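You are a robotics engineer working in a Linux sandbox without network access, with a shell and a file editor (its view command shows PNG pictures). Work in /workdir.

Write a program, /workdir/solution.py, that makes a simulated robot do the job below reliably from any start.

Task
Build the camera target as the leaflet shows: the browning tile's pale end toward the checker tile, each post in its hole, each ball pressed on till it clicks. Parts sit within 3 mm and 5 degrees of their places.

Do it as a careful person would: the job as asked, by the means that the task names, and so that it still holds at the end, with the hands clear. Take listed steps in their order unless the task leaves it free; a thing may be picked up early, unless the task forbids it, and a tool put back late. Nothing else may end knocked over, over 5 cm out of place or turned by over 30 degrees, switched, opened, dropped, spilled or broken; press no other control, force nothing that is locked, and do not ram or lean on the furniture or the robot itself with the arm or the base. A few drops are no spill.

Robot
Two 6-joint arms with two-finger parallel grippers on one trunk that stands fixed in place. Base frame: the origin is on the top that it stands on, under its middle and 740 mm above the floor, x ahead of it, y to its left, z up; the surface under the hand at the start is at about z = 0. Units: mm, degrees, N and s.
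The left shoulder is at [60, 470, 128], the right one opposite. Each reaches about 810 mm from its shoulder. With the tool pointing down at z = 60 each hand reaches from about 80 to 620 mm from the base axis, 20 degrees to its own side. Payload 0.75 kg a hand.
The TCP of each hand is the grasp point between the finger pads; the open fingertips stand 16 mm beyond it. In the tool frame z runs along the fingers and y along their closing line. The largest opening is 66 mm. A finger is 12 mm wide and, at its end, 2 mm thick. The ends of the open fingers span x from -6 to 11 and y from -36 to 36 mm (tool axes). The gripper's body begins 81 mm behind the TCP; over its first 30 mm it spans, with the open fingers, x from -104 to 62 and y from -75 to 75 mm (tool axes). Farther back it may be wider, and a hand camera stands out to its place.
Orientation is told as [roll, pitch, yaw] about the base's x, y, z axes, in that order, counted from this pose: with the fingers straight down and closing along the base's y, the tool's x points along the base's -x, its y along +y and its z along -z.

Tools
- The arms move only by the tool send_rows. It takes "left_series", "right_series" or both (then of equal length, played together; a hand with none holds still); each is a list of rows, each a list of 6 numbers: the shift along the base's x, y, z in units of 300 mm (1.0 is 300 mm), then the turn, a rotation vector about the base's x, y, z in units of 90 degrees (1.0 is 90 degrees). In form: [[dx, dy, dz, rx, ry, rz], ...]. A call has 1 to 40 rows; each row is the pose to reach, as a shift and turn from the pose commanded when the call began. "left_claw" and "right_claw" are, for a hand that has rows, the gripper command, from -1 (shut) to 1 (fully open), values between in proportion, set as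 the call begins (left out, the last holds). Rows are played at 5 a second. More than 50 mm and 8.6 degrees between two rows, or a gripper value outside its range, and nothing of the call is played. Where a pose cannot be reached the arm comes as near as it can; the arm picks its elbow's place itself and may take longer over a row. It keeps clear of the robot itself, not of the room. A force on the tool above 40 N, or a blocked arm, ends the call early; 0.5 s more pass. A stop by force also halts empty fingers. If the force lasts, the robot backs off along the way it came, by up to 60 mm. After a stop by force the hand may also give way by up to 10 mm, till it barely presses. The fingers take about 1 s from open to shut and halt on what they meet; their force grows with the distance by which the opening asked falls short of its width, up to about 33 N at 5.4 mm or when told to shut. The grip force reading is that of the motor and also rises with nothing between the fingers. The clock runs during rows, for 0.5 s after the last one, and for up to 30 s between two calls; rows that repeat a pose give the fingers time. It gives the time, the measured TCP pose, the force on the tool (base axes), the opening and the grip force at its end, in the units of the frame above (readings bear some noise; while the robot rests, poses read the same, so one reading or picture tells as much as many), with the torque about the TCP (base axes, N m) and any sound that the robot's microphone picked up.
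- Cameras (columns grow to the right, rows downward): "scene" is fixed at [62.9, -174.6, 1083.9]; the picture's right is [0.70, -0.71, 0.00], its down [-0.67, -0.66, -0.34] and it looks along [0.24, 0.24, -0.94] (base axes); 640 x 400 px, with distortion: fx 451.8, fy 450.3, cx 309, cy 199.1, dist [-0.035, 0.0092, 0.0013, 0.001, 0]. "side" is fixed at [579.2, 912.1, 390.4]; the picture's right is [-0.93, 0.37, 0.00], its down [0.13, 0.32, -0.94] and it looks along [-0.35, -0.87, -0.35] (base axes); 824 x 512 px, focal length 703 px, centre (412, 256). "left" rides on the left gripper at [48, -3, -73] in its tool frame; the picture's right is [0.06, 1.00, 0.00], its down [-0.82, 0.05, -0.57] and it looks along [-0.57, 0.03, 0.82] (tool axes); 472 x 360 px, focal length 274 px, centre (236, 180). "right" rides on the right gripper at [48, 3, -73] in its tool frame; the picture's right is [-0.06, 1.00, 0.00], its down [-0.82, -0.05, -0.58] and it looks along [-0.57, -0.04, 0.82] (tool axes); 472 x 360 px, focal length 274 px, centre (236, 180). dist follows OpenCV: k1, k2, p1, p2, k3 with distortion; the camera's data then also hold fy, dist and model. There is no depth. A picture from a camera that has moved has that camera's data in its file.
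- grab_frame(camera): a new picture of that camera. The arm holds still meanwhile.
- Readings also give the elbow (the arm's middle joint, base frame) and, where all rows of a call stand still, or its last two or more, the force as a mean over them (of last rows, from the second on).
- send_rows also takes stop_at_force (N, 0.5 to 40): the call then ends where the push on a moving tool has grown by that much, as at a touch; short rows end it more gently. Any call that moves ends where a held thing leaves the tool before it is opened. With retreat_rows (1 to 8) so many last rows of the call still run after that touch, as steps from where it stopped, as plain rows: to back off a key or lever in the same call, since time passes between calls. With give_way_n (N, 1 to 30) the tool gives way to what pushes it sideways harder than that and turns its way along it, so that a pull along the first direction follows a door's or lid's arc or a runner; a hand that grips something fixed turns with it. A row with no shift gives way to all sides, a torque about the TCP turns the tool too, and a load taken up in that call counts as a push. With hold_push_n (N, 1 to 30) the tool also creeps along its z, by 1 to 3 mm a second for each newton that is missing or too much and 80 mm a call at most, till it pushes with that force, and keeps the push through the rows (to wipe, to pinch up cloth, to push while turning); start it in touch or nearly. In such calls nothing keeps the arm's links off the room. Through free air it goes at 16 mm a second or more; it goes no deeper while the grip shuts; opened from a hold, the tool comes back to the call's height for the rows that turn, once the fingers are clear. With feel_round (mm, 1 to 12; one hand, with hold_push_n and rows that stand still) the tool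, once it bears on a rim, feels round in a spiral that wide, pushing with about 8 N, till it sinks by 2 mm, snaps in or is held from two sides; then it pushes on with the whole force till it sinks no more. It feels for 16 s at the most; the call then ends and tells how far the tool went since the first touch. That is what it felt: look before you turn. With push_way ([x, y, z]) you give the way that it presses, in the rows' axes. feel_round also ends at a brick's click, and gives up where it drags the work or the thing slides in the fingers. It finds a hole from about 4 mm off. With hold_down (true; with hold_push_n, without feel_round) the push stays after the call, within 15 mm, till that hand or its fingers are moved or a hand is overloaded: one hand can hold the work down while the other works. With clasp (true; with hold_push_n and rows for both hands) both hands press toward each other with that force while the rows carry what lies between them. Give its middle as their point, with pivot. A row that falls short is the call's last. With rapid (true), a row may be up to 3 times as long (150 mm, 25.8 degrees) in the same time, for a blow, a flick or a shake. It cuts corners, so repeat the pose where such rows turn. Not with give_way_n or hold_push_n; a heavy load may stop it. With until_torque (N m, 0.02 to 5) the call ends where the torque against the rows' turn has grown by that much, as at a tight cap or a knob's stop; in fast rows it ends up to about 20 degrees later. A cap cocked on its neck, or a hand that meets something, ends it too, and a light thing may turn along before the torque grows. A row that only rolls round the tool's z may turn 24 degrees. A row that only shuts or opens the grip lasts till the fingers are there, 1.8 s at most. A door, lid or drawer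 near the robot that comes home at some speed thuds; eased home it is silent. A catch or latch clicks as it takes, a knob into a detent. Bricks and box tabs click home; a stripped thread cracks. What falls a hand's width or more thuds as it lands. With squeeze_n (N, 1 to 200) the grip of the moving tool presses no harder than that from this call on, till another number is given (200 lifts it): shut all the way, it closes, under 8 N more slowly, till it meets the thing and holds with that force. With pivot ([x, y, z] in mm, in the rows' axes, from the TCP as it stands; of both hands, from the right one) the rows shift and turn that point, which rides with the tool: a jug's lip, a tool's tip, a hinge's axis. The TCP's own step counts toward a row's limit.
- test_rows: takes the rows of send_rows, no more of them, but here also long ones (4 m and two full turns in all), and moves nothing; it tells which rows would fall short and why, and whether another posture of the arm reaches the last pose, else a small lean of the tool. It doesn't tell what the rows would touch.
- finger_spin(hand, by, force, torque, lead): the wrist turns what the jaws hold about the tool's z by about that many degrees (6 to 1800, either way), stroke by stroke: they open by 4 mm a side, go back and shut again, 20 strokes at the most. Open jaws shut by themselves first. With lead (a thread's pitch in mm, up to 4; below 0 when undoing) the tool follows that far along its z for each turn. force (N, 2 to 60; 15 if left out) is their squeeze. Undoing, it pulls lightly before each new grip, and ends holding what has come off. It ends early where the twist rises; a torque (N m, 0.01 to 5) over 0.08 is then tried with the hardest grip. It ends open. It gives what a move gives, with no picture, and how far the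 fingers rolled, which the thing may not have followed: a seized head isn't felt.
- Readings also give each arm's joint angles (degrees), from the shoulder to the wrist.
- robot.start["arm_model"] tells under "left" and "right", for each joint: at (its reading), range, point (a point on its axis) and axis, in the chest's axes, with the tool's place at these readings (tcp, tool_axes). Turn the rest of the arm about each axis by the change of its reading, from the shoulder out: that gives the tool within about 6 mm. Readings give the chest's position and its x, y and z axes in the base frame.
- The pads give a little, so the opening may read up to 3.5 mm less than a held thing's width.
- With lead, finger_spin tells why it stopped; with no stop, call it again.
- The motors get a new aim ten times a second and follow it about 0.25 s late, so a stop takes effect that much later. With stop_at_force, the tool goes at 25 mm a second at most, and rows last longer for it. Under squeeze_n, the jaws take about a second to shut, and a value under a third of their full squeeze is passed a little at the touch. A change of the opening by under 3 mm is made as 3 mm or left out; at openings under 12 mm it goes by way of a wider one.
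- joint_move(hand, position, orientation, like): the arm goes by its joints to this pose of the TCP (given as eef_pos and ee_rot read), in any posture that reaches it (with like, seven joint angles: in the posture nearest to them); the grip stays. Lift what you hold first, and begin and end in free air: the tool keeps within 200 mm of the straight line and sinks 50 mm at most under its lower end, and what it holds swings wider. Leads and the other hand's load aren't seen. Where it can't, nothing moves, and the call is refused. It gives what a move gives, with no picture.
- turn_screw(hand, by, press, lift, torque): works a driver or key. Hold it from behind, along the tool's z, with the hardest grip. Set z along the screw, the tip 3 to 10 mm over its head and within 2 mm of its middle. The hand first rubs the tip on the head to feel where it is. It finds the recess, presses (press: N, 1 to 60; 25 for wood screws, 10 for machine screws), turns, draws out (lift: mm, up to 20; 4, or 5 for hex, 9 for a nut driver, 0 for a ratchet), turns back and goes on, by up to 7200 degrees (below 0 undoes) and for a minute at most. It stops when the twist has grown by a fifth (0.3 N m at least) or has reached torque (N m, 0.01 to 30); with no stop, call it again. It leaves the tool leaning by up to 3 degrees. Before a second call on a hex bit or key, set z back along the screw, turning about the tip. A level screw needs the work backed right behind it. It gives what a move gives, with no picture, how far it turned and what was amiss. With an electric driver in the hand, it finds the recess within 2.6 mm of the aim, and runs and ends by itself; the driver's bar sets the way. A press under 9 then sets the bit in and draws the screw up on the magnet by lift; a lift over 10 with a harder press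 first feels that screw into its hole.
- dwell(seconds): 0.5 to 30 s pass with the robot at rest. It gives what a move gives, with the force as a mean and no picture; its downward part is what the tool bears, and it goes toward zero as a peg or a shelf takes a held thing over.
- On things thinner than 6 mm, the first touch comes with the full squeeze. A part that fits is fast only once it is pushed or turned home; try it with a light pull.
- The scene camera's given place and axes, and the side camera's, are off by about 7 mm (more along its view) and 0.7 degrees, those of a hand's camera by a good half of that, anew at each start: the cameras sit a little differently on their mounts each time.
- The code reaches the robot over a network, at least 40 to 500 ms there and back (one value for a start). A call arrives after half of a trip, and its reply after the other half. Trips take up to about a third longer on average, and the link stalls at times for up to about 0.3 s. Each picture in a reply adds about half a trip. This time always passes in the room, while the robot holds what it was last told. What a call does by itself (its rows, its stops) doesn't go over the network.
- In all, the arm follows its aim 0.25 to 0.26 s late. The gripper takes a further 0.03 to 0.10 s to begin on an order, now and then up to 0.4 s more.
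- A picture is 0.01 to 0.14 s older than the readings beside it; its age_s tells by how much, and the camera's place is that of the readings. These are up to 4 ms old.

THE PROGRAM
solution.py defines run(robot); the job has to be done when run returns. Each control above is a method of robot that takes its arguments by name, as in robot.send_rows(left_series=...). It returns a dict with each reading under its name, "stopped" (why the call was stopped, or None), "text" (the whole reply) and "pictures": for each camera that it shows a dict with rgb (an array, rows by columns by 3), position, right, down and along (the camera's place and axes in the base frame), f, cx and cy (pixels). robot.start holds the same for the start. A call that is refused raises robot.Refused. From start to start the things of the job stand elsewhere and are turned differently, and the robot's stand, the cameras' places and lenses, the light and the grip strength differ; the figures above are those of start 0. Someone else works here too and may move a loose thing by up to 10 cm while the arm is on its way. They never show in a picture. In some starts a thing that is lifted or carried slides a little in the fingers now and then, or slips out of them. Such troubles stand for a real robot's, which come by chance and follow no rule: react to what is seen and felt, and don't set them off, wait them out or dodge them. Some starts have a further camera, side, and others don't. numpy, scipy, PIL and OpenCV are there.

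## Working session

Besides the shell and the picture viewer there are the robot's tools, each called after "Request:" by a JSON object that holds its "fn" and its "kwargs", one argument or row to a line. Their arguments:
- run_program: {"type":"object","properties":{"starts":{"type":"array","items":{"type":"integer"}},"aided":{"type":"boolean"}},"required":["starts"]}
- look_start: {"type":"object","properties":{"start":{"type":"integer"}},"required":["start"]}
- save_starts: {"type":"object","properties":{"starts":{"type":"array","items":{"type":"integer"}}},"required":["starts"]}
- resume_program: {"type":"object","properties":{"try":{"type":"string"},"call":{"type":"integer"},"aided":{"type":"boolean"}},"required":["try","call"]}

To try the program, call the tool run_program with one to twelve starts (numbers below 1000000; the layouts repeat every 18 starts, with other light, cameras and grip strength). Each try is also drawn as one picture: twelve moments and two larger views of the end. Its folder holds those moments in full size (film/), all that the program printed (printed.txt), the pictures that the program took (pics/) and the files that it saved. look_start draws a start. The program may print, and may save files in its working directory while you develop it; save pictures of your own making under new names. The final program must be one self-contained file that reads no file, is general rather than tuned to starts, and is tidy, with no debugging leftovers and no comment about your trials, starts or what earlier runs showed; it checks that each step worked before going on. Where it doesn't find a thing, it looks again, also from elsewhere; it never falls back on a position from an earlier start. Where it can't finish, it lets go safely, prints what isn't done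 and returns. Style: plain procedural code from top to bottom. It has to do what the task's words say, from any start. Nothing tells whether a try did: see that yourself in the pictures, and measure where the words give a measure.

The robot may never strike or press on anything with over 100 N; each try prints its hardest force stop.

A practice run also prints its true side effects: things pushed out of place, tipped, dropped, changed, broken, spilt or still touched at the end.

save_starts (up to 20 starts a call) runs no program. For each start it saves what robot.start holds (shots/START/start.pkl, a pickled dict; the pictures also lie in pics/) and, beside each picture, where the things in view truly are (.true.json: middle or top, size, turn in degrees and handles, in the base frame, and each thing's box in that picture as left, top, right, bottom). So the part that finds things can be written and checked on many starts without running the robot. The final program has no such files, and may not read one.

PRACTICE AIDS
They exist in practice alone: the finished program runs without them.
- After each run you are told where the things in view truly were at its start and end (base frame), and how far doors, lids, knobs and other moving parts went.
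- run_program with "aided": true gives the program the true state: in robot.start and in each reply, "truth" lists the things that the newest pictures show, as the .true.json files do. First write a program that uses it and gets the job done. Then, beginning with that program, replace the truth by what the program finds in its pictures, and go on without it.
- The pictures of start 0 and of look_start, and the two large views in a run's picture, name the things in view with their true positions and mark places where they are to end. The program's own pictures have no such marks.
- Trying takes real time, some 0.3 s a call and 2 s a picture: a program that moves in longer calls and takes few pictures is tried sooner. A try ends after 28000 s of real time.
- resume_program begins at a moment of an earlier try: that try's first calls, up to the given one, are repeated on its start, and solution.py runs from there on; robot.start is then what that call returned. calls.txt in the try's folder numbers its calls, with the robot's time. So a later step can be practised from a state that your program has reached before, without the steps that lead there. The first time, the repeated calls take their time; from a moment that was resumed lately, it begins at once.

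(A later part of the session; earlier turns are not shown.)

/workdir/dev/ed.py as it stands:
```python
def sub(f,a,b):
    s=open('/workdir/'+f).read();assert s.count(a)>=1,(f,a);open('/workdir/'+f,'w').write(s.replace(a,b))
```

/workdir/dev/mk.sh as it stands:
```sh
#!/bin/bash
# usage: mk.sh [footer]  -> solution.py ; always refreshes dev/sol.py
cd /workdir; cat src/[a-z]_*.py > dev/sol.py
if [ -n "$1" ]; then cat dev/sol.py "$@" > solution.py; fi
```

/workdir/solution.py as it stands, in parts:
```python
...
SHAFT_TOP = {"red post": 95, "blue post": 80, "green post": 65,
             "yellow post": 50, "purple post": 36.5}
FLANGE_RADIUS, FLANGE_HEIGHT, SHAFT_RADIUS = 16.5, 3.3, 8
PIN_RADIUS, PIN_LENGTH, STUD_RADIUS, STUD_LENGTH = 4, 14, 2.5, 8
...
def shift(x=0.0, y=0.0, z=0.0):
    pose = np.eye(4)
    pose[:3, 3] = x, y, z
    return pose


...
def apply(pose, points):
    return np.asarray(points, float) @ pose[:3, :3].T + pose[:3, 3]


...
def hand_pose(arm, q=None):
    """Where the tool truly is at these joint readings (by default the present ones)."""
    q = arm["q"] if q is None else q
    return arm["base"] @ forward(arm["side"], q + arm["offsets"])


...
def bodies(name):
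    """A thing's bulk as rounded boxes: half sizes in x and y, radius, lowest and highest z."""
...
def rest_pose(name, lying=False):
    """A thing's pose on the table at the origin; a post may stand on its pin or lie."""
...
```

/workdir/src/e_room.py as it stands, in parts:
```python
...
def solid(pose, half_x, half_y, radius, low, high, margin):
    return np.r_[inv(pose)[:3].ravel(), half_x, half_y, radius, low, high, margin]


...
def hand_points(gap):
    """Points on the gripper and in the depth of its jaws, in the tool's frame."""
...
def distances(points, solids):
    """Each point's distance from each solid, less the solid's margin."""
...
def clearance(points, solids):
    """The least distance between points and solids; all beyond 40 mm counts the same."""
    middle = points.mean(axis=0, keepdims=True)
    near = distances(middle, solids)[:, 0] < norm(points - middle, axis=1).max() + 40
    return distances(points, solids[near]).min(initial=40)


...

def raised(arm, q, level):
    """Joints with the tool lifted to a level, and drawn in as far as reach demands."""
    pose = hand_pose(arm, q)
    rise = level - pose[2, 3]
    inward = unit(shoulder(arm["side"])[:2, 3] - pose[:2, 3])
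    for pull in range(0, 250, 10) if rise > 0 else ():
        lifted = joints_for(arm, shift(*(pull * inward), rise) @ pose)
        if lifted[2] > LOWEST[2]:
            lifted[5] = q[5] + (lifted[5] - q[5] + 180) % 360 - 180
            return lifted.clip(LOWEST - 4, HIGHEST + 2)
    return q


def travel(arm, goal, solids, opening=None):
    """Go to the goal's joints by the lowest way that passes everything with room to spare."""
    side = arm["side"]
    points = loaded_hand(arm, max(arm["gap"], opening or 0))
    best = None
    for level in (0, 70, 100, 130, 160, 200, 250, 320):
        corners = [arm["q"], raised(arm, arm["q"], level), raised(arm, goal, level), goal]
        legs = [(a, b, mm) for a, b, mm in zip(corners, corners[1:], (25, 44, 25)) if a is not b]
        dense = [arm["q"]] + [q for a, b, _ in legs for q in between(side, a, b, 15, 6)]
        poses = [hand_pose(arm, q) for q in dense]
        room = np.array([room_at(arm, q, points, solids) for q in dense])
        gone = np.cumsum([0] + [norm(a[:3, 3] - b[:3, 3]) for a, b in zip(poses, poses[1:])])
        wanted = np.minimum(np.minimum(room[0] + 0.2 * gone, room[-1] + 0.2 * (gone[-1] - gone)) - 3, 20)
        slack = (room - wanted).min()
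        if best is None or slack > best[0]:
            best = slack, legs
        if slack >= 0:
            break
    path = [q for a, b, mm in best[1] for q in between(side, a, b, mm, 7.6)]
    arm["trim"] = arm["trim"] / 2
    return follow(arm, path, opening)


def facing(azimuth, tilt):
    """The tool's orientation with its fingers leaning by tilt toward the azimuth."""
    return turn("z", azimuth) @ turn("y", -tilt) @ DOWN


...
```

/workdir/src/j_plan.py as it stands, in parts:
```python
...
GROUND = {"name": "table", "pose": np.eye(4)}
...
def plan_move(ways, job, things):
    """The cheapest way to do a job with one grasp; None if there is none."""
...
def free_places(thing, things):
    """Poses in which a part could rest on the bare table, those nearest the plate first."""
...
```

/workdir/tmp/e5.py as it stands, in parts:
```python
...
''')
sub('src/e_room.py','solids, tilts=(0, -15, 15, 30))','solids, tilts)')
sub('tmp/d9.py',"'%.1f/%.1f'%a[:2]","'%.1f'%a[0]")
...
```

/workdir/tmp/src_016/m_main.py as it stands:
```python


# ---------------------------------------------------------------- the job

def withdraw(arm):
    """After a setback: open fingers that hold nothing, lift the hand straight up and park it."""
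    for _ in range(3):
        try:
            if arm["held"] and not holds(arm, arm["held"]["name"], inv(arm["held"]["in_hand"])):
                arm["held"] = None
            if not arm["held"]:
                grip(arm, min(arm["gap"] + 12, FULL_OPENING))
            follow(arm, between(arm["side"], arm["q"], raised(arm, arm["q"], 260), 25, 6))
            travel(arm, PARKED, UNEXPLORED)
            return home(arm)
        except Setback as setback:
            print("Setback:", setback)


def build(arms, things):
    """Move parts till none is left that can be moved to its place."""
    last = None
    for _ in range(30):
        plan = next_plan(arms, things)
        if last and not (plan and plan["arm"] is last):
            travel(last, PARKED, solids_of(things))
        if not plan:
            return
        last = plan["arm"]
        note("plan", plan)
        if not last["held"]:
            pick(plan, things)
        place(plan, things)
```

```bash
cd /workdir; cat src/h_find.py src/j_plan.py
```

```text
# ---------------------------------------------------------------- finding things

def hidden(view, things, target=None):
    """The pixels where the fingers, or parts in front of the target, hide the view."""
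    mask, arm = finger_mask(view), view["arm"]
    to_camera = inv(camera_pose(view))
    farthest = apply(to_camera @ target["pose"], thing_points(target))[:, 2].max() if target else np.inf
    for thing in things:
        if thing is not target and thing["name"] in PARTS:
            pose = inv(arm["camera"]) @ thing["in_hand"] if thing is view["held"] else to_camera @ thing["pose"]
            for body in bodies(thing["name"]):
                points = apply(pose, body_points(*body))
                if 5 < points[:, 2].min() < farthest:
                    cover(view, mask, points, 3)
    return mask


def find_leaflet(views):
    """The leaflet by its three dark drawings and the bare paper round them; None if it isn't seen."""
    dark = [(x + 36 * u + 7.3 * v, z - 17 * v - 8.3 * u)
            for x, z in ((-135, 197), (0, 62)) for u in (-1, -0.3, 0.3, 1) for v in (-1, 1)]
    dark += [(x, z) for x in (80, 134, 187) for z in (37, 72, 108)]
    bright = [(120, 292), (190, 280), (-130, 255), (0, 245), (-190, 60), (-75, 30), (0, 130), (130, 20),
              (-150, 155), (-200, 235), (-80, 240), (-190, 160), (40, 105), (-20, 25), (200, 120), (66, 40)]
    pattern = apply(BOARD, np.insert(dark + bright, 1, 0, axis=1))
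    best = np.array([580, 0, -90])
    for reach, step in (((150, 500, 10), (12, 12, 10)), ((15, 15, 9), (3, 3, 1.5))):
        x, y, yaws = (np.arange(b - r, b + r + 1, s) for b, r, s in zip(best, reach, step))
        spots = np.array([(i, j, 0) for i in x for j in y])
        scores = []
        for yaw in yaws:
            grey = colours_at(views, spots[:, None] + apply(turn("z", yaw), pattern)).mean(axis=2)
            grey = np.nan_to_num(grey, nan=0.7).clip(0.35, 1)
            scores.append(grey[:, len(dark):].mean(axis=1) - grey[:, :len(dark)].mean(axis=1))
        which, spot = np.unravel_index(np.argmax(scores), np.shape(scores))
        best = np.r_[spots[spot, :2], yaws[which]]
    note("leaflet", np.max(scores))
    return {"name": "leaflet", "pose": shift(*best[:2]) @ turn("z", best[2])} if np.max(scores) > 0.3 else None


def evidence(view, name, result, mask):
    """How well a fit is borne out by the edges and, for a plain thing, by its colour ending there."""
    if name not in COLOURS:
        return result["match"]
    camera, pose = camera_pose(view), result["pose"]
    outline = SHAPES[name][0](apply(inv(pose), camera[:3, 3]))
    points = [outline[:, :3] + inward * outline[:, 6:] for inward in (-5, 4.5, 9)]
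    pixels = project(view, apply(inv(camera) @ pose, points))
    clear = sample(1 - mask, pixels, cv2.BORDER_CONSTANT).all(axis=0)
    outer, inner, core = likeness(sample(view["rgb"], pixels) / view["arm"]["table"], COLOURS[name])
    agree = np.minimum(inner, core) > np.maximum(outer, 0.15)
    return (result["match"] + (agree & clear).sum() / max(clear.sum(), 1)) / 2


def verify(views, thing, things):
    """Fit a thing in the pictures that show it best. Returns how well they bear it out, from 0 to 1."""
    name, pose, fits = thing["name"], thing["pose"], []
    spread, floor = np.array([8, 8, 4, 2, 2, 6]), np.diag(np.repeat([1.5, 0.3], 3) ** 2)
    for view in sorted(views, key=lambda view: norm((camera_pose(view) - pose)[:3, 3])):
        if len(fits) < 4 and in_view(view, pose[:3, 3]):
            mask = view["mask"] | hidden(view, things, thing)
            result = fit(view, camera_pose(view), SHAPES[name], pose, spread, mask, (6, 3, 2, 2))
            if result["seen"] > (0.2 if name == "plate" else 0.5):
                fits.append(dict(result, match=evidence(view, name, result, mask)))
    good = [result for result in fits if result["match"] > 0.55]
    if good:
        weights = [inv(2 * inv(result["information"]) + floor) for result in good]
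        pulls = [weight @ difference(pose, result["pose"]) for weight, result in zip(weights, good)]
        thing["pose"] = nudge(pose, np.linalg.solve(sum(weights), sum(pulls)))
    note("verify", thing, fits)
    return np.mean(sorted([0.5] + [result["match"] for result in fits])[-2:]) if fits else 0


def guesses(colours, name, things):
    """The poses that the map suggests for a thing, on the table or on what lies there."""
    yaws = range(0, 360 if name in ("plate", "browning tile") else 180, 4) if name in TOPS else [0]
    poses = search_map(colours, name, rest_pose(name), yaws, 20 if name == "ball" else 3)
    if name in HOLES:
        poses += search_map(colours, name, rest_pose(name, lying=True), range(0, 360, 6), 3)
    floors = [thing for thing in things if name in PARTS and thing["name"] in ("plate", "block", "strip")]
    for pose in poses:
        under = [TOPS[thing["name"]] for thing in floors if covers(thing, pose[:3, 3])]
        yield shift(z=max(under, default=0)) @ pose


def find_plate(views, things):
    """Find the plate again, with all that is on it."""
    plate, found = things[0], []
    for pose in [plate["pose"], *guesses(top_view(views, PLATE_HEIGHT), "plate", things)]:
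        plate["pose"] = pose
        carry_along(things)
        found.append((verify(views, plate, things), plate["pose"]))
    score, pose = max(found, key=lambda pair: pair[0])
    plate["pose"] = level(pose if score > 0.55 else found[0][1], PLATE_HEIGHT)
    carry_along(things)
    if score <= 0.55:
        raise Setback("the plate isn't seen")


def take_stock(views, known):
    """All things as the pictures of a survey show them. What was known serves as further guesses."""
    held = [thing for thing in known if any(view["held"] is thing for view in views)]
    for view in views:
        view["mask"] = hidden(view, [view["held"]] if view["held"] else [])
    leaflet = find_leaflet(views)
    if not leaflet:
        raise Setback("the leaflet isn't seen")
    things = [known[0], leaflet] + in_place(known)
    for view in views:
        paper = apply(inv(camera_pose(view)) @ leaflet["pose"] @ BOARD, block_points((-210, 0, 0), (210, 0, 310), 30))
        if (paper[:, 2] > 30).any():
            cover(view, view["mask"], paper[paper[:, 2] > 30])
    find_plate(views, things)
    colours = top_view(views, 15, things[0])
    for name in ("block", "strip", *PARTS):
        placed = [thing for thing in things if thing["name"] == name]
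        poses = [thing["pose"] for thing in known if thing["name"] == name and "on" not in thing]
        loose = [{"name": name, "pose": pose} for pose in [*poses, *guesses(colours, name, things)]]
        # A part that went into its place counts as there unless it is clearly seen elsewhere.
        scores = [max(verify(views, thing, things) + 0.2, 0.7) for thing in placed]
        carry_along(things)
        scores += [verify(views, thing, things) for thing in loose]
        things = [thing for thing in things if thing["name"] != name]
        chosen = [thing for thing in held if thing["name"] == name]
        for score, thing in sorted(zip(scores, placed + loose), key=lambda pair: -pair[0]):
            parts = [other for other in things + chosen if other["name"] in PARTS and not among(other, held)]
            free = "on" in thing or all(norm(middle(thing) - middle(other)) > 18 for other in parts)
            note("candidate", thing, score, free)
            if score > 0.6 and free and len(chosen) < COUNTS.get(name, 1):
                chosen.append(thing)
        things += chosen
    return things


# ---------------------------------------------------------------- planning
# A job is a part, what it is to go on, and its pose there. A way to hold a part is
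# a cost, an arm, the tool's pose in the part's frame and the open fingers' slack.

GROUND = {"name": "table", "pose": np.eye(4)}
PAD = np.array([3.5, 0, 9])  # where a round part is held, in the tool's frame


def opening_for(name, grasp, slack=0):
    """A part's width between the fingers at a grasp, with some slack."""
    if name in TILE_HALF:
        half = TILE_HALF[name][1]
    elif name in HOLES:
        half = SHAFT_RADIUS if apply(grasp, PAD)[2] > 10 else FLANGE_RADIUS
    else:
        half = BALL_RADIUS
    return min(2 * half + slack, FULL_OPENING)


@cache
def grasps_of(name):
    """The grasps of a part, as pairs of a cost and the tool's pose in the part's frame."""
    if name in TILE_HALF:
        return [(abs(tilt) / 10,
                 shift(z=5 * abs(np.sin(np.radians(tilt))) - 9) @ facing(azimuth, tilt) @ shift(-3.5, 0, -16))
                for tilt in (0, 15, -15, 30, -30) for azimuth in (0, 180)]
    pad = shift(*-PAD)
    if name == "ball":
        return [(abs(tilt) / 10, facing(0, tilt) @ pad) for tilt in (0, 15, -15, 30, 45, -45, 65, -65)]
    grasps, flange = [], solid(np.eye(4), *bodies(name)[0], 3)[None]
    for tilt in (0, 15, 30, 45, 60, 75, 95, 115, 135, -45, -60, -75, -95, -115, -135):
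        lowest = max(20, SHAFT_TOP[name] + STUD_LENGTH - 50 / max(np.cos(np.radians(tilt)), 0.1))
        tools = {height: shift(z=height) @ facing(0, tilt) @ pad for height in np.arange(lowest, SHAFT_TOP[name] - 7, 8)}
        clear = [height for height, tool in tools.items() if clearance(apply(tool, hand_points(2 * SHAFT_RADIUS)), flange) > 0]
        grasps += [(min(abs(tilt - 20) / 20, 3) + height / 25 + 2 * (tilt < 0), tools[height]) for height in clear[:5:2]]
        if abs(tilt) > 60:
            grasps.append((8, shift(z=FLANGE_HEIGHT / 2) @ facing(0, tilt) @ pad))
    return grasps


def ways_to_hold(arms, thing):
    for arm in arms:
        if arm["held"] is thing:
            return [(0, arm, inv(thing["in_hand"]), 0)]
    grasps = sorted(grasps_of(thing["name"]), key=lambda pair: pair[0])
    return [(cost + extra, arm, grasp, slack)
            for extra, slack in ((0, 24), (15, 10)) for cost, grasp in grasps for arm in arms]


def spins_of(name):
    """The turns about a part's z axis that leave it looking the same."""
    degrees = {"checker tile": [0, 180], "browning tile": [0]}.get(name, range(0, 360, 15))
    return [turn("z", angle) for angle in degrees]


def strain(q):
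    """A cost that grows as a posture gets stretched, twisted or near a limit."""
    if joint_room(q) < 0:
        return np.inf
    return 12 / (joint_room(q) + 2) + abs(q[3]) / 40 + abs(q[5]) / 200 + (max(90 - q[2], 0) / 35) ** 2


def crowding(arm, tool, points, solids):
    """A cost that grows as the hand comes near things at a tool pose and on the way there."""
    q, spare = joints_for(arm, tool), 20
    if clearance(apply(tool, points), solids[:2]) < -1:
        return np.inf
    for pose in (tool, tool @ shift(z=-25), tool @ shift(z=-50), shift(z=35) @ tool):
        passed = joints_for(arm, pose)
        spare = min(spare, room_at(arm, passed, points, solids[2:]))
        if spare < 0 or joint_room(passed) < 0 or abs(passed - q).max() > 40:
            return np.inf
    return 20 / (spare + 2) - 20 / 22


def best_spin(way, name, pose, solids, slack, budget=np.inf):
    """The cheapest turn of a grasp about a part at a pose, as cost and spin (None if none will do)."""
    arm, grasp = way[1:3]
    points = hand_points(opening_for(name, grasp, slack))
    tools = [(spin, pose @ spin @ grasp) for spin in spins_of(name)]
    options = [(strain(joints_for(arm, tool)) + 40 * max(abs(tool[2, 1]) - 0.14, 0), spin, tool)
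               for spin, tool in tools if abs(tool[2, 1]) < 0.4]
    best = budget, None
    for cost, spin, tool in sorted(options, key=lambda option: option[0]):
        if cost < best[0]:
            cost += crowding(arm, tool, points, solids)
        if cost < best[0]:
            best = cost, spin
    return best


def plan_move(ways, job, things):
    """The cheapest way to do a job with one grasp; None if there is none."""
    thing, support, local = job
    name, goal, plan, budget = thing["name"], support["pose"] @ local, None, np.inf
    others = [other for other in things if other is not thing]
    solids = solids_of(others)
    loose = [other for other in others if other["name"] in PARTS and "on" not in other]
    if clearance(apply(goal, thing_points(thing)), solids_of(loose)[1:]) < 0:
        return None
    for way in ways:
        cost, arm, grasp, slack = way
        taking, take = 0, np.eye(4)
        if arm["held"] is not thing:
            taking, take = best_spin(way, name, thing["pose"], solids, slack, budget - cost)
        if take is None:
            continue
        giving, give = best_spin(way, name, goal, solids, 12, budget - cost - taking)
        if give is not None:
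            budget = cost + taking + giving
            plan = {"cost": budget, "arm": arm, "thing": thing, "grasp": take @ grasp,
                    "opening": opening_for(name, grasp, slack),
                    "on": support, "local": local @ give @ inv(take)}
    return plan


def free_places(thing, things):
    """Poses in which a part could rest on the bare table, those nearest the plate first."""
    name, points = thing["name"], thing_points(thing)
    solids = np.vstack([solids_of([other for other in things if other is not thing])[1:], ROBOT])
    spots = [(x, y) for x in range(120, 501, 45) for y in range(-380, 441, 45)]
    spots.sort(key=lambda spot: norm(spot - things[0]["pose"][:2, 3]) + 0.5 * abs(spot[1]))
    for index, spot in enumerate(spots):
        for yaw in [0] if name == "ball" else range(20 * index % 60, 360, 60):
            pose = shift(*spot) @ turn("z", yaw) @ rest_pose(name, name in HOLES)
            if clearance(apply(pose, points), solids) > 25:
                yield pose


def plan_relay(ways, job, things):
    """A move to a place on the table from where the job can be done with a new grasp."""
    (takers, givers), (thing, support, local) = ways, job
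    others = [other for other in things if other is not thing]
    solids, name, plans = solids_of(others), thing["name"], []
    takers = [way for way in takers
              if way[1]["held"] or best_spin(way, name, thing["pose"], solids, way[3])[1] is not None]
    givers = [way for way in givers if best_spin(way, name, support["pose"] @ local, solids, 12)[1] is not None]
    for place in free_places(thing, things) if takers and givers else ():
        first = plan_move(takers, (thing, GROUND, place), things)
        second = first and plan_move(givers, ({"name": name, "pose": place}, support, local), others)
        if second:
            plans.append(dict(first, cost=first["cost"] + second["cost"]))
        if len(plans) == 8:
            break
    return min(plans, key=lambda plan: plan["cost"], default=None)


def plan_set_down(arms, thing, things):
    """A move to any free place on the table; a post that can't be laid down is stood up."""
    ways, name = ways_to_hold(arms, thing), thing["name"]
    for standing in (False, True):
        for place in islice(free_places(thing, things), 150):
            place = shift(*place[:2, 3]) @ rest_pose(name) if standing else place
            plan = plan_move(ways, (thing, GROUND, place), things)
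            if plan:
                return plan
    return None


def open_jobs(things):
    """The jobs that are left in each of the leaflet's steps, the lowest first."""
    plate = things[0]
    loose = sorted((thing for thing in things if "on" not in thing), key=lambda thing: SHAFT_TOP.get(thing["name"], 0))
    bare = [post for post in things if post["name"] in HOLES and "on" in post
            and not any(thing.get("on") is post for thing in things)]
    return [[(tile, plate, shift(*POCKETS[tile["name"]], TILE_HEIGHT)) for tile in loose if tile["name"] in POCKETS],
            [(post, plate, shift(*HOLES[post["name"]])) for post in loose if post["name"] in HOLES],
            [(ball, post, shift(z=SHAFT_TOP[post["name"]] + NECK_END))
             for post in sorted(bare, key=lambda post: SHAFT_TOP[post["name"]])
             for ball in loose if ball["name"] == "ball"]]


def next_plan(arms, things):
    """The next move: a part straight to its place if possible, else by way of the table."""
    held = next((arm["held"] for arm in arms if arm["held"]), None)
    if any(arm["held"] and arm["tries"] > 1 for arm in arms):
        return plan_set_down(arms, held, things)
    for jobs in open_jobs(things):
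        if held and jobs and not any(job[0] is held for job in jobs):
            break
        jobs = [job for job in jobs if not held or job[0] is held]
        for job in jobs:
            # A ball that has fallen over is stood on its neck first, which makes the neck's way exact.
            fallen = job[0]["name"] == "ball" and lean(job[0]["pose"]) > 30
            plan = not fallen and plan_move(ways_to_hold(arms, job[0]), job, things)
            if plan:
                return plan
        for job in jobs:
            fresh = ways_to_hold(arms, {"name": job[0]["name"]})
            plan = plan_relay((ways_to_hold(arms, job[0]), fresh), job, things)
            if plan:
                return plan
    return held and plan_set_down(arms, held, things)
```

```bash
cd /workdir; cat src/k_handle.py src/m_main.py
```

```text
# ---------------------------------------------------------------- looking closely

def refit(view, thing, things, spread, least_seen=0.15):
    """Correct a thing's pose from a picture. Returns whether it is near there, or None if that place is hidden."""
    name, mask = thing["name"], hidden(view, things, thing)
    prior = level(thing["pose"], PLATE_HEIGHT) if name == "plate" else thing["pose"]
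    fitter = best_fit if name == "plate" or "on" in thing else loose_fit
    result = fitter(view, camera_pose(view), name, prior, spread, mask)
    note("refit", thing, result)
    if result["seen"] <= least_seen:
        return None
    if max(result["match"], evidence(view, name, result, mask)) <= 0.62:
        return False
    thing["pose"] = result["pose"]
    return True


def refit_plate(view, things, spread):
    found = refit(view, things[0], things, [spread, spread, 0.5, 0.08, 0.08, spread / 5], 0.04)
    carry_along(things)
    return found


def refit_held(view, spread):
    """Correct the held part's pose in the fingers from a picture. Returns whether it was seen there."""
    thing = view["held"]
    result = loose_fit(view, view["arm"]["camera"], thing["name"], thing["in_hand"], spread, finger_mask(view))
    note("held", dict(thing, pose=thing["in_hand"]), result)
    if result["match"] > 0.45:
        thing["in_hand"] = result["pose"]
    return result["match"] > 0.45


def neck_pose(view, ball):
    """A loose ball's pose: fallen over if its neck shows as a dark lobe beside it, else upright."""
    camera, centre = camera_pose(view), ball["pose"][:3, 3]
    sight = unit(centre - camera[:3, 3])
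    poses = [shift(*centre) @ turn("z", yaw) @ turn("y", BALL_FALL) for yaw in range(0, 360, 5)]
    ways = unit(np.cross(sight, np.cross(sight, [pose[:3, 2] for pose in poses])))
    rings = project(view, apply(inv(camera), [centre + (BALL_RADIUS + out) * ways for out in (1.5, 7)]))
    lobe, beyond = ndimage.uniform_filter1d(sample(view["rgb"], rings).mean(axis=2), 5, mode="wrap")
    contrast = np.min([beyond, np.roll(lobe, 10), np.roll(lobe, -10)], axis=0) / (lobe + 1)
    contrast[ways[:, 2] < -0.4] = 0  # there a slanted view shows an upright ball's neck
    note("neck", contrast.max().round(2), 5 * contrast.argmax())
    return poses[contrast.argmax()] if contrast.max() > 1.55 else shift(*centre)


def inspect(arm, thing, tool, things, opening=None):
    """Before the hand goes down to a tool pose, see from above that a thing is still there."""
    solids = solids_of([other for other in things if other is not arm["held"]])
    near = joints_for(arm, tool)
    point = (middle(thing) + tool[:3, 3]) / 2
    for distance, tilts in ((230, (0, -15)), (230, (15, 30)), (300, (0, 15, 30)), (260, (45,))):
        postures = viewpoints(arm, point, distance, solids, tilts)
        if postures:
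            travel(arm, min(postures, key=lambda q: norm((q - near) * [2, 2, 2, 2, 2, 1])), solids, opening)
            view = look(arm)
            if refit_plate(view, things, 3) if thing is things[0] else refit(view, thing, things, [8, 8, 5, 1, 1, 4]):
                return view
    raise Setback(f"the {thing['name']} isn't where it was")


# ---------------------------------------------------------------- picking up

def grip(arm, opening):
    return send(arm, [arm["aim"]] * 5, opening)


def holds(arm, name, grasp):
    return -5 < arm["gap"] - opening_for(name, grasp) < 4


def let_go(arm):
    """Ease off, open the fingers and draw them back."""
    follow(arm, [arm["q"]])
    thing, arm["held"] = arm["held"], None
    grip(arm, opening_for(thing["name"], inv(thing["in_hand"]), 12))
    follow(arm, straight(arm, hand_pose(arm), hand_pose(arm) @ shift(z=-50), 12))


def pick(plan, things):
    """Take a part as planned; a ball that doesn't lie as was thought is left for a new plan."""
    arm, thing, grasp = plan["arm"], plan["thing"], plan["grasp"]
    name = thing["name"]
    view = inspect(arm, thing, thing["pose"] @ grasp, things, plan["opening"])
    if name == "ball" and lean(inv(thing["pose"]) @ (seen := neck_pose(view, thing))) > 20:
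        thing["pose"] = seen
        return
    travel(arm, joints_for(arm, thing["pose"] @ grasp @ shift(z=-50)), solids_of(things))
    for back in (25, 0):
        if not refit(look(arm), thing, things, [5, 5, 3, 1, 1, 4]):
            raise Setback(f"the {name} isn't where it was")
        settle(arm, thing["pose"] @ grasp @ shift(z=-back), 0.7 + back / 20)
    grip(arm, 0)
    note("gap", arm)
    if not holds(arm, name, grasp):
        raise Setback(f"the fingers missed the {name}")
    taken_at = hand_pose(arm)
    arm["held"], arm["tries"], thing["in_hand"] = thing, 0, inv(taken_at) @ thing["pose"]
    follow(arm, straight(arm, taken_at, shift(z=35) @ taken_at, 12))
    if not refit_held(look(arm), [3, 1.5, 3, 1, 4, 1]):
        follow(arm, straight(arm, hand_pose(arm), taken_at, 6))
        let_go(arm)
        raise Setback(f"the {name} isn't in the fingers as it should be")


# ---------------------------------------------------------------- putting in place

def aim_at(arm, goal, height=0):
    """The tool pose that holds the part at a height over a goal."""
    return shift(z=height) @ goal @ inv(arm["held"]["in_hand"])


def offset_from(arm, goal):
    """How far the held part is from a goal."""
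    return difference(goal, hand_pose(arm) @ arm["held"]["in_hand"])[:3]


def goal_of(plan):
    return plan["on"]["pose"] @ plan["local"]


def held_as_planned(plan):
    thing = plan["arm"]["held"]
    return bool(thing) and norm(difference(plan["grasp"], inv(thing["in_hand"]))) < 10


def line_up(plan, things, height, aside=(0, 0)):
    """Look at the held part and at its place, and bring the one to a height over the other."""
    arm, support = plan["arm"], plan["on"]
    view = look(arm)
    seen = refit_held(view, [1, 0.5, 1, 1, 3, 1]) or support is GROUND
    if not (seen and held_as_planned(plan)):
        raise Setback(f"the {plan['thing']['name']} has slid in the fingers")
    if support is not GROUND and refit_plate(view, things, 1.5) is False:
        raise Setback("the plate isn't where it was")
    if support["name"] in HOLES:
        refit(view, support, things, [0.7, 0.7, 0.3, 1, 1, 1], 0.05)
    settle(arm, shift(*aside) @ aim_at(arm, goal_of(plan), height), 0.7 + height / 40)


def lower(arm, goal, height):
    """Lower the held part to a height over its goal. Returns the height that it got to."""
    aim = shift(*offset_from(arm, goal)[:2].clip(-0.5, 0.5)) @ aim_at(arm, goal, height)
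    follow(arm, straight(arm, hand_pose(arm), aim, 1.5))
    note("lower", offset_from(arm, goal))
    return offset_from(arm, goal)[2]


def press(arm, goal, force):
    """Press the held part down where it is. Returns its height over the goal."""
    aim = shift(*offset_from(arm, goal)[:2]) @ aim_at(arm, goal)
    follow(arm, [joints_for(arm, aim)] * 2, push=force)
    note("press", force, offset_from(arm, goal))
    return offset_from(arm, goal)[2]


def corner_first(arm, goal, corner):
    """Joints that dip one corner of a tile into its pocket, draw it against the rim and level the tile."""
    half = np.array(TILE_HALF[arm["held"]["name"]])
    pivot, slopes = shift(*corner * half, -TILE_HEIGHT), np.degrees(4.5 / (2 * half)) * corner
    poses = [hand_pose(arm)]
    for outward, height, tilt in ((-2.2, 7, 1), (-2.2, 1.2, 1), (2, 1.2, 1), (2, 0.8, 0.5), (2, 0, 0), (0, -1.5, 0)):
        tipped = shift(*outward * corner, height) @ turn("y", tilt * slopes[0]) @ turn("x", -tilt * slopes[1])
        poses.append(aim_at(arm, goal @ pivot @ tipped @ inv(pivot)))
    return [q for start, end in zip(poses, poses[1:]) for q in straight(arm, start, end, 1.2)]


def seat_tile(arm, goal, attempt):
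    """Set a tile into its pocket, leading with another corner at each attempt."""
    paths = [corner_first(arm, goal, corner) for corner in np.array([(1, 1), (-1, -1), (1, -1), (-1, 1)])]
    rooms = [min(map(joint_room, path)) for path in paths]
    paths = [path for path, room in zip(paths, rooms) if room >= min(max(rooms), 0)]
    follow(arm, paths[attempt % len(paths)])
    note("corner", offset_from(arm, goal))
    return press(arm, goal, 4) < 1.3


def seat_round(arm, goal, entry):
    """Slide a post into its hole, or a ball onto its stud and press till it clicks."""
    if lower(arm, goal, entry - 4.5) > entry - 1.1 or lower(arm, goal, entry - 8) > entry - 3.5:
        return False
    lower(arm, goal, -1)
    if arm["held"]["name"] in HOLES:
        return press(arm, goal, 4) < 2 or press(arm, goal, 10) < 2
    for force in range(8, 33, 4):
        off = offset_from(arm, goal)
        if not arm["clicked"] and abs(off[2] - 1) < 2.8 and norm(off[:2]) < 5:
            press(arm, goal, force)
    return arm["clicked"]


def seat(plan, things, entry):
    """Set the held part in its place; if it doesn't go in, lift it, look again and aim a little aside.

    The aims form a spiral round the spot where the part has sunk deepest. It is drawn out along the
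    camera's view, where the pictures tell least.
    """
    arm, name = plan["arm"], plan["thing"]["name"]
    sight = unit((goal_of(plan) - hand_pose(arm) @ arm["camera"])[:3, 3])[:2]
    arm["clicked"], deepest, first = False, np.array([0, 0, entry - 0.3]), 1
    for attempt in range(8 if name in POCKETS else 20):
        aside = turn("z", 137.5 * attempt)[:2, 0] * 0.42 * np.sqrt(max(attempt - first, 0))
        aside += 2.5 * (aside @ sight) * sight + deepest[:2]
        line_up(plan, things, entry + 3, aside)
        goal = goal_of(plan)
        note("at", offset_from(arm, goal), aside)
        if seat_tile(arm, goal, attempt) if name in POCKETS else seat_round(arm, shift(*aside) @ goal, entry):
            return
        if name not in POCKETS and offset_from(arm, goal)[2] < deepest[2] - 0.6:
            deepest, first = offset_from(arm, goal), attempt
        lower(arm, shift(*aside) @ goal, entry + 6)
    raise Setback(f"the {name} won't go into its place")


def place(plan, things):
    """Put the held part down as planned, let go and see that it stays there."""
    arm, thing, support = plan["arm"], plan["thing"], plan["on"]
    name, entry = thing["name"], 0
    if support is not GROUND:
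        entry = RIM_HEIGHT if name in POCKETS else PIN_LENGTH if name in HOLES else STUD_LENGTH
        inspect(arm, things[0], aim_at(arm, goal_of(plan)), things)
    arm["tries"] += 1
    solids = solids_of([other for other in things if other is not thing])
    travel(arm, joints_for(arm, aim_at(arm, goal_of(plan), entry + 30)), solids)
    line_up(plan, things, entry + 10)
    if support is GROUND:
        lower(arm, goal_of(plan), -2)
    else:
        seat(plan, things, entry)
        thing.update(on=support, local=plan["local"])
    thing["pose"] = goal_of(plan)
    let_go(arm)
    if not refit(look(arm), thing, things, [5, 5, 2, 1, 1, 4] if support is GROUND else np.ones(6)):
        raise Setback(f"the {name} isn't seen where it was put")
    miss = difference(goal_of(plan), thing["pose"])
    note("miss", miss)
    if support is things[0] and (norm(miss[:3]) > 3.5 or norm(miss[3:]) > 2.5):
        del thing["on"]
        raise Setback(f"the {name} doesn't sit right")
    carry_along(things)


# ---------------------------------------------------------------- the job

def build(arms, things):
    """Move parts till none is left that can be moved to its place."""
    last = None
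    for _ in range(30):
        plan = next_plan(arms, things)
        if last and not (plan and plan["arm"] is last):
            travel(last, PARKED, solids_of(things))
        if not plan:
            return
        last = plan["arm"]
        note("plan", plan)
        if not last["held"]:
            pick(plan, things)
        if held_as_planned(plan):
            place(plan, things)
    raise Setback("the parts have been moved too often")


def withdraw(arm):
    """After a setback: open fingers that hold nothing, lift the hand straight up and park it."""
    for _ in range(3):
        try:
            if arm["held"] and not holds(arm, arm["held"]["name"], inv(arm["held"]["in_hand"])):
                arm["held"] = None
            if not arm["held"]:
                grip(arm, min(arm["gap"] + 12, FULL_OPENING))
            follow(arm, between(arm["side"], arm["q"], raised(arm, arm["q"], 260), 25, 6))
            travel(arm, PARKED, UNEXPLORED)
            return home(arm)
        except (Setback, arm["robot"].Refused) as setback:
            print("Setback:", setback)


def give_up(arms, things):
    """Set down what is still held and tell what isn't done."""
    for arm in arms:
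        if arm["held"]:
            try:
                plan = plan_set_down(arms, arm["held"], things)
                if plan:
                    place(plan, things)
            except (Setback, arm["robot"].Refused) as setback:
                print("Setback:", setback)
            withdraw(arm)
    print("Not in place:", ", ".join(lacking(in_place(things))) or "nothing, but the last check is missing")


def run(robot):
    arms, things = [start_arm(robot, hand) for hand in SIDES], []
    for attempt in range(18):
        try:
            surveys = [survey(arm, 7 * (attempt % 3)) for arm in arms]
            things = take_stock(sum(surveys, []), things or [get_bearings(arms, surveys)])
            note("stock", things)
            if not lacking(in_place(things)):
                print("The camera target is built.")
                return
            # Parts that aren't found are looked for from other bearings before the work goes on.
            if not lacking(things) or attempt % 3 == 2:
                build(arms, things)
        except (Setback, robot.Refused) as setback:
            print("Setback:", setback)
            note("SETBACK", setback)
            for arm in arms:
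                withdraw(arm)
    give_up(arms, things)
```

```bash
cd /workdir; dev/mk.sh; cat tmp/p1.py; cat dev/dv.py; cat tmp/d10.py; ls runs | tail -30
```

```text
import sys;sys.path.insert(0,'dev')
from dv import *
arms=[{"hand":h,"side":SIDES[h],"base":np.eye(4),"offsets":np.zeros(6),"held":None} for h in SIDES]
def layout(i):
    T={}
    for f in glob.glob(f'shots/{i}/pics/*.true.json'):
        for t in json.load(open(f))['things']: T[(t['name'],tuple(t['centre']))]=t
    return true_things(T.values())
def sim(things):
    s='';t0=time.time()
    for k in range(30):
        p=next_plan(arms,things)
        if not p: break
        th=p['thing'];th['pose']=p['on']['pose']@p['local']
        s+=f" {th['name'][:2]}[{p['arm']['hand'][0]}{180-lean(p['grasp']):.0f} {p['cost']:.0f}]"
        if p['on'] is GROUND: s+='->(%d,%d)'%tuple(th['pose'][:2,3])
        else: th.update(on=p['on'],local=p['local'])
    return s+' LEFT %s %.0fs'%([t['name'] for t in things if t['name'] in PARTS and 'on' not in t],time.time()-t0)
if __name__=='__main__':
  for i in map(int,sys.argv[1:]): print(i,sim(layout(i)),flush=True)
import os;os.environ['OMP_NUM_THREADS']='1';os.environ['OPENBLAS_NUM_THREADS']='1'
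import sys,glob,pickle,time,json
from sol import *
import sol
from base import show
np.set_printoptions(precision=2,suppress=True,linewidth=170)
def mkarm(s,hand):
    mount=inv(read_tool(s,hand))@read_camera(s['pictures'][hand])
    return {"hand":hand,"side":SIDES[hand],"base":np.eye(4),"offsets":np.zeros(6),"mount":mount,"camera":mount,"table":None,"held":None}
def mkview(arm,p,gap):
    return {"arm":arm,"q":inverse(arm['side'],read_camera(p)@inv(arm['mount'])),"gap":gap,"rgb":np.float32(p['rgb']),"f":p['f'],"centre":np.array([p['cx'],p['cy']])-.5}
def draw(view,camera,items,f=1,mask=None,gam=.75):
    im=np.uint8(255*(view['rgb']/255)**gam)
    if mask is not None: im[cv2.morphologyEx(mask,cv2.MORPH_GRADIENT,np.ones((2,2)))>0]=(255,0,255)
    im=cv2.resize(im,None,fx=f,fy=f,interpolation=cv2.INTER_CUBIC)
    for shape,pose in items:
        o=shape[0](apply(inv(pose),camera[:3,3]))
        for u in project(view,apply(inv(camera)@pose,o[:,:3])):
            if abs(u).max()<2000: cv2.circle(im,tuple(int(v) for v in (u+.5)*f),0 if f<2 else 1,(0,255,0),-1)
    return im
def load(d):
    """views with the model as logged at the time; calibrated arms"""
    L=pickle.load(open(d+'/log.pkl','rb'));s=L[0]['r']
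    arms={h:mkarm(s,h) for h in SIDES} if 'left' in s['pictures'] and 'right' in s['pictures'] else {h:{"hand":h,"side":SIDES[h],"held":None} for h in SIDES}
    V=[]
    for e in L:
        if e['k']=='grab_frame' and 'model' in e:
            h=e['hand'];arms[h].update(e['model']);p=e['r']['pictures'][h]
            V.append({"arm":arms[h],"q":e['q'],"gap":e['gap'],"rgb":np.float32(p['rgb']),"f":p['f'],"centre":np.array([p['cx'],p['cy']])-.5,'n':e['n'],'truth':e['r'].get('truth'),'held':e['held'],'hand':h})
        if e['k']=='cal': arms[e['hand']].update(e['model']);arms[e['hand']]['plate']=e['plate']
    return L,arms,V
def truths(L):
    T={}
    for e in L:
        for t in (e.get('r') or {}).get('truth') or []: T.setdefault((t['name'],tuple(t['centre'])),t)
    return list(T.values())
def align(L,arms):
    """move both arms' frames so that the plate is where it truly is"""
    t=next(t for t in truths(L) if t['name']=='target plate');P=shift(*t['centre'][:2],PLATE_HEIGHT)@turn('z',t['yaw'])
    for a in arms.values():
        a['base']=P@inv(a['plate'])@a['base'];a['plate']=P
    return P
sol.note=lambda *a:None
exec(open('/workdir/dev/tru.py').read())
"""replay take_stock (and the planner) on logged surveys: d10.py RUN_START:N ..."""
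import sys;sys.path.insert(0,'dev')
from dv import *
C={}
def replay(a,verbose=True):
    d,n=a.split(':');n=int(n);d='runs/'+d.replace('_','_start')
    if d not in C: C.clear();C[d]=load(d)
    L,arms,V=C[d];st=next(e for e in L if e['k']=='stock' and e['n']>=n)
    views=[dict(v,held=None) for v in V if v['n']<=st['n']][-20:]
    plate=dict(name='plate',pose=st['things'][0]['pose']);known=[plate]
    for t in st['things']:
        if t['on']:
            on=plate if t['name']!='ball' else min((k for k in known if k['name'] in HOLES),key=lambda k:norm(k['pose'][:2,3]-t['pose'][:2,3]))
            known.append(dict(name=t['name'],pose=t['pose'],on=on,local=inv(on['pose'])@t['pose']))
    def note(k,*x):
        if k=='verify': x[0]['dbg']=[round(float(f['match']),2) for f in x[1]]
        if k=='candidate' and x[1]>.55 and 'on' not in x[0] and x[0]['name'] in PARTS and x[2] and verbose: print('   ',x[0]['name'],x[0]['pose'][:3,3].round(),round(lean(x[0]['pose'])),'%.2f'%x[1],x[0].get('dbg'))
    sol.note=note;things=take_stock(views,known);print(a,'lacking',lacking(things))
    return list(arms.values()),things
if __name__=='__main__':
  for a in sys.argv[1:]:
    arms,things=replay(a);t=time.time();s=''
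    for k in range(3):
        p=next_plan(arms,things)
        if not p: s+=' none';break
        th=p['thing'];th['pose']=goal_of(p);s+=f" {th['name']}->{p['on']['name']}[{p['arm']['hand'][0]}{180-lean(p['grasp']):.0f} {p['cost']:.0f} o{p['opening']}]"
        if p['on'] is not GROUND: th.update(on=p['on'],local=p['local'])
    print('  plan',s,'%.0fs'%(time.time()-t),flush=True)
015_start70
015_start71
016_start54
016_start59
016_start61
016_start67
017_start72
017_start73
017_start85
017_start88
018_start74
018_start75
018_start76
018_start77
018_start78
018_start79
018_start80
018_start81
018_start82
018_start83
018_start84
018_start86
019_start74
019_start76
019_start87
019_start89
019_start90
019_start91
019_start93
019_start95
```

```bash
cd /workdir; export OMP_NUM_THREADS=1 OPENBLAS_NUM_THREADS=1; (timeout 550 python tmp/p1.py 0 1 2 3 4 5 6 7 8 > tmp/p1a.txt 2>&1 &) ; timeout 550 python tmp/p1.py 9 10 11 12 13 14 15 16 17 > tmp/p1b.txt 2>&1; sleep 5; cat tmp/p1a.txt tmp/p1b.txt | cut -c1-260
```

```text
0  ch[l15 5] br[r15 5] pu[l0 3] ye[l0 3] gr[l0 3] bl[l15 3] re[l60 8] ba[l0 3] ba[r45 9] ba[l15 4] ba[r30 8] ba[r0 2]->(165,-20) ba[l0 1] LEFT [] 11s
1  ch[r30 10] br[r0 3] pu[l0 5] ye[l0 3] bl[l15 3] re[l75 10] gr[l115 17]->(120,160) gr[l60 9] ba[l0 2] ba[l15 4] ba[l0 2] ba[r30 7] ba[l30 6] LEFT [] 26s
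2  ch[r0 2] br[r0 1] pu[l30 6] ye[l15 3] gr[r15 3] bl[l30 6] re[l60 7] ba[r0 1] ba[r0 3] ba[r0 1] ba[r0 2] ba[r30 7] LEFT [] 10s
3  ch[r15 4] br[r0 1] pu[l30 4] ye[l15 2] gr[l30 6] bl[l15 4] re[l60 9] ba[r0 2] ba[r15 5] ba[r30 7] ba[r15 4] ba[r45 9] LEFT [] 8s
4  ch[r15 4] br[r0 1] pu[l30 4] ye[l15 2] gr[r30 5] bl[r15 3] re[l75 9] ba[r15 4] ba[r15 9] ba[r0 2] ba[r15 4] ba[r45 8] LEFT [] 7s
5  ch[r0 2] br[r0 3]->(120,-65) br[l0 2] pu[l15 2] ye[l15 2] gr[l15 2] bl[l0 3] re[l60 34] ba[r45 9] ba[r15 4] ba[l30 7] ba[l15 4] ba[r0 2] LEFT [] 10s
6  ch[r0 2] br[r0 2] pu[r15 3] ye[l15 3] gr[l30 6] bl[l15 4] re[l60 8] ba[r0 1] ba[r0 3] ba[r0 1] ba[r0 2] ba[l15 3] LEFT [] 7s
7  ch[r30 9] br[r15 5] pu[l15 3] ye[l0 3] gr[l15 5] bl[l15 3] re[l75 14] ba[r15 4] ba[r45 9] ba[r30 6] ba[l15 4] ba[r15 5]->(210,25) ba[l0 1] LEFT [] 17s
9  ch[l0 3] br[r30 6] pu[l15 2] ye[l0 2] gr[l15 3] bl[l15 3] re[l60 7] ba[r30 6] ba[l0 1] ba[l0 5] ba[l30 6] ba[r0 2]->(210,-20) ba[l0 1] LEFT [] 13s
10  br[r15 5] ch[r0 3]->(210,-20) ch[l0 1] pu[l15 2] ye[l0 2] gr[l15 5] bl[l15 3] re[l60 6] ba[l0 3] ba[l0 2] ba[r30 7] ba[l30 6] ba[l0 1] LEFT [] 7s
11  br[r15 5] ch[r0 3]->(120,70) ch[l0 1] pu[l15 3] ye[l0 3] gr[l15 4] bl[l15 3] re[l60 7] ba[l0 3] ba[r45 10] ba[l30 6] ba[l15 3] ba[l15 3] LEFT [] 10s
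12  ch[r0 2] br[r0 5]->(165,-65) br[r15 4] pu[l0 3] ye[l15 3] gr[l15 3] bl[l15 3] re[l60 9] ba[r15 5] ba[r0 1] ba[r15 5] ba[l0 3] ba[r15 3] LEFT [] 11s
13  ch[r0 3] br[r15 4] ye[l15 3] gr[l30 4] bl[l15 4] re[l75 14] pu[l135 24]->(120,70) pu[l60 14] ba[r0 1] ba[r15 4] ba[r0 2] ba[r0 3] ba[r30 7] LEFT [] 24s
14  ch[r0 2] br[r0 1] pu[l15 2] ye[l15 2] gr[l0 3] bl[l15 3] re[l60 9] ba[r15 4] ba[l0 3] ba[r65 22] ba[r15 5] ba[r15 5] LEFT [] 8s
15  ch[r15 6] br[r0 3]->(210,-20) br[l0 2] pu[l15 2] ye[l15 2] gr[l0 3] bl[l15 3] re[l60 7] ba[l0 3] ba[r15 5] ba[r45 10] ba[r30 6] ba[r0 2] LEFT [] 10s
16  ch[r0 1] br[r0 1] pu[l60 9] ye[l0 4] gr[r15 3] bl[l15 3] re[l75 15] ba[r15 3] ba[r0 2] ba[r0 1] ba[r0 1] ba[r15 6] LEFT [] 9s
17  ch[r0 3] br[r0 1] pu[l30 6] ye[l30 5] gr[r30 4] bl[l30 5] re[l75 9] ba[r0 1] ba[r15 5] ba[r0 2] ba[r15 4] ba[r30 8] LEFT [] 9s
```

```bash
cd /workdir; tail -1 tmp/p1a.txt | cut -c1-250; cat > dev/final.py <<'EOF'
"""build the tidy solution.py from src (strips note lines) and lint it"""
import glob,re,ast,sys
text=''.join(open(f).read() for f in sorted(glob.glob('/workdir/src/[a-z]_*.py')))
text=''.join(l for l in text.splitlines(True) if not re.match(r'\s*note\(',l))
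tree=ast.parse(text)
for i,l in enumerate(text.splitlines(),1):
    if len(l)>120: print('long',i,len(l),l.strip()[:70])
    if l.rstrip()!=l: print('trailing',i)
names=[n.id for n in ast.walk(tree) if isinstance(n,ast.Name) and isinstance(n.ctx,ast.Load)]
top=[n.name for n in tree.body if isinstance(n,(ast.FunctionDef,ast.ClassDef))]+[t.id for n in tree.body if isinstance(n,ast.Assign) for tt in n.targets for t in ast.walk(tt) if isinstance(t,ast.Name)]+[a.asname or a.name for n in tree.body if isinstance(n,(ast.Import,ast.ImportFrom)) for a in n.names]
print('unused top',[t for t in top if t not in names and t!='run'])
import builtins
for f in tree.body:
    if isinstance(f,ast.FunctionDef):
        st={n.id for n in ast.walk(f) if isinstance(n,ast.Name) and isinstance(n.ctx,ast.Store)}|{a.arg for n in ast.walk(f) if isinstance(n,ast.arguments) for a in n.args}|{n.name for n in ast.walk(f) if isinstance(n,(ast.FunctionDef,ast.ExceptHandler)) and n is not f and n.name}
        ld={n.id for n in ast.walk(f) if isinstance(n,ast.Name) and isinstance(n.ctx,ast.Load)}
        if st-ld-{'_'}: print('unused in',f.name,st-ld-{'_'})
        und=ld-st-set(top)-set(dir(builtins))
        if und: print('UNDEFINED in',f.name,und)
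        sh=st&set(top)
        if sh: print('shadows in',f.name,sh)
print(len(text.splitlines()),'lines')
if len(sys.argv)>1: open(sys.argv[1],'w').write(text)
EOF
python dev/final.py
```

```text
8  ch[r0 1] br[r0 2] pu[l15 3] ye[l15 2] gr[l15 3] bl[l15 3] re[l60 7] ba[r15 5] ba[r0 8] ba[r30 7] ba[r15 6] ba[r15 5] LEFT [] 9s
long 1084 121 tools = {height: shift(z=height) @ facing(0, tilt) @ pad for height in
long 1085 127 clear = [height for height, tool in tools.items() if clearance(apply(t
long 1086 121 grasps += [(min(abs(tilt - 20) / 20, 3) + height / 25 + 2 * (tilt < 0)
unused top []
unused in checker_outline {'eye'}
unused in browning_outline {'eye'}
shadows in clearance {'middle'}
shadows in raised {'level'}
shadows in travel {'level'}
unused in learn_camera {'eye'}
shadows in plan_relay {'place'}
shadows in plan_set_down {'place'}
1545 lines
```

```bash
cd /workdir; cat dev/ed.py; python - <<'EOF'
import sys;sys.path.insert(0,'dev')
from ed import sub
sub('src/j_plan.py','''    grasps, flange = [], solid(np.eye(4), *bodies(name)[0], 3)[None]
    for tilt in (0, 15, 30, 45, 60, 75, 95, 115, 135, -45, -60, -75, -95, -115, -135):
        lowest = max(20, SHAFT_TOP[name] + STUD_LENGTH - 50 / max(np.cos(np.radians(tilt)), 0.1))
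        tools = {height: shift(z=height) @ facing(0, tilt) @ pad for height in np.arange(lowest, SHAFT_TOP[name] - 7, 8)}
        clear = [height for height, tool in tools.items() if clearance(apply(tool, hand_points(2 * SHAFT_RADIUS)), flange) > 0]
        grasps += [(min(abs(tilt - 20) / 20, 3) + height / 25 + 2 * (tilt < 0), tools[height]) for height in clear[:5:2]]
        if abs(tilt) > 60:
            grasps.append((8, shift(z=FLANGE_HEIGHT / 2) @ facing(0, tilt) @ pad))
''','''    grasps, flange = [], solid(np.eye(4), *bodies(name)[0], 3)[None]
    for tilt in (0, 15, 30, 45, 60, 75, 95, 115, 135, -45, -60, -75, -95, -115, -135):
        tool, cost = facing(0, tilt) @ pad, min(abs(tilt - 20) / 20, 3) + 2 * (tilt < 0)
        hand = apply(tool, hand_points(2 * SHAFT_RADIUS))
        lowest = max(20, SHAFT_TOP[name] + STUD_LENGTH - 50 / max(np.cos(np.radians(tilt)), 0.1))
        heights = [z for z in np.arange(lowest, SHAFT_TOP[name] - 7, 8) if clearance(hand + [0, 0, z], flange) > 0]
        grasps += [(cost + z / 25, shift(z=z) @ tool) for z in heights[:5:2]]
        if abs(tilt) > 60:
            grasps.append((8, shift(z=FLANGE_HEIGHT / 2) @ tool))
''')
sub('src/e_room.py','''    middle = points.mean(axis=0, keepdims=True)
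    near = distances(middle, solids)[:, 0] < norm(points - middle, axis=1).max() + 40''','''    centre = points.mean(axis=0, keepdims=True)
    near = distances(centre, solids)[:, 0] < norm(points - centre, axis=1).max() + 40''')
sub('src/e_room.py','''def raised(arm, q, level):
    """Joints with the tool lifted to a level, and drawn in as far as reach demands."""
    pose = hand_pose(arm, q)
    rise = level - pose[2, 3]''','''def raised(arm, q, height):
    """Joints with the tool lifted to a height, and drawn in as far as reach demands."""
    pose = hand_pose(arm, q)
    rise = height - pose[2, 3]''')
sub('src/e_room.py','''    for level in (0, 70, 100, 130, 160, 200, 250, 320):
        corners = [arm["q"], raised(arm, arm["q"], level), raised(arm, goal, level), goal]''','''    for height in (0, 70, 100, 130, 160, 200, 250, 320):
        corners = [arm["q"], raised(arm, arm["q"], height), raised(arm, goal, height), goal]''')
sub('src/j_plan.py','''    for place in free_places(thing, things) if takers and givers else ():
        first = plan_move(takers, (thing, GROUND, place), things)
        second = first and plan_move(givers, ({"name": name, "pose": place}, support, local), others)''','''    for pose in free_places(thing, things) if takers and givers else ():
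        first = plan_move(takers, (thing, GROUND, pose), things)
        second = first and plan_move(givers, ({"name": name, "pose": pose}, support, local), others)''')
sub('src/j_plan.py','''        for place in islice(free_places(thing, things), 150):
            place = shift(*place[:2, 3]) @ rest_pose(name) if standing else place
            plan = plan_move(ways, (thing, GROUND, place), things)''','''        for pose in islice(free_places(thing, things), 150):
            pose = shift(*pose[:2, 3]) @ rest_pose(name) if standing else pose
            plan = plan_move(ways, (thing, GROUND, pose), things)''')
EOF
python dev/final.py; dev/mk.sh dev/log.py dev/x6.py; python -c "import ast;ast.parse(open('solution.py').read())"
```

```text
def sub(f,a,b):
    s=open('/workdir/'+f).read();assert s.count(a)>=1,(f,a);open('/workdir/'+f,'w').write(s.replace(a,b))
unused top []
unused in checker_outline {'eye'}
unused in browning_outline {'eye'}
unused in learn_camera {'eye'}
1546 lines
```

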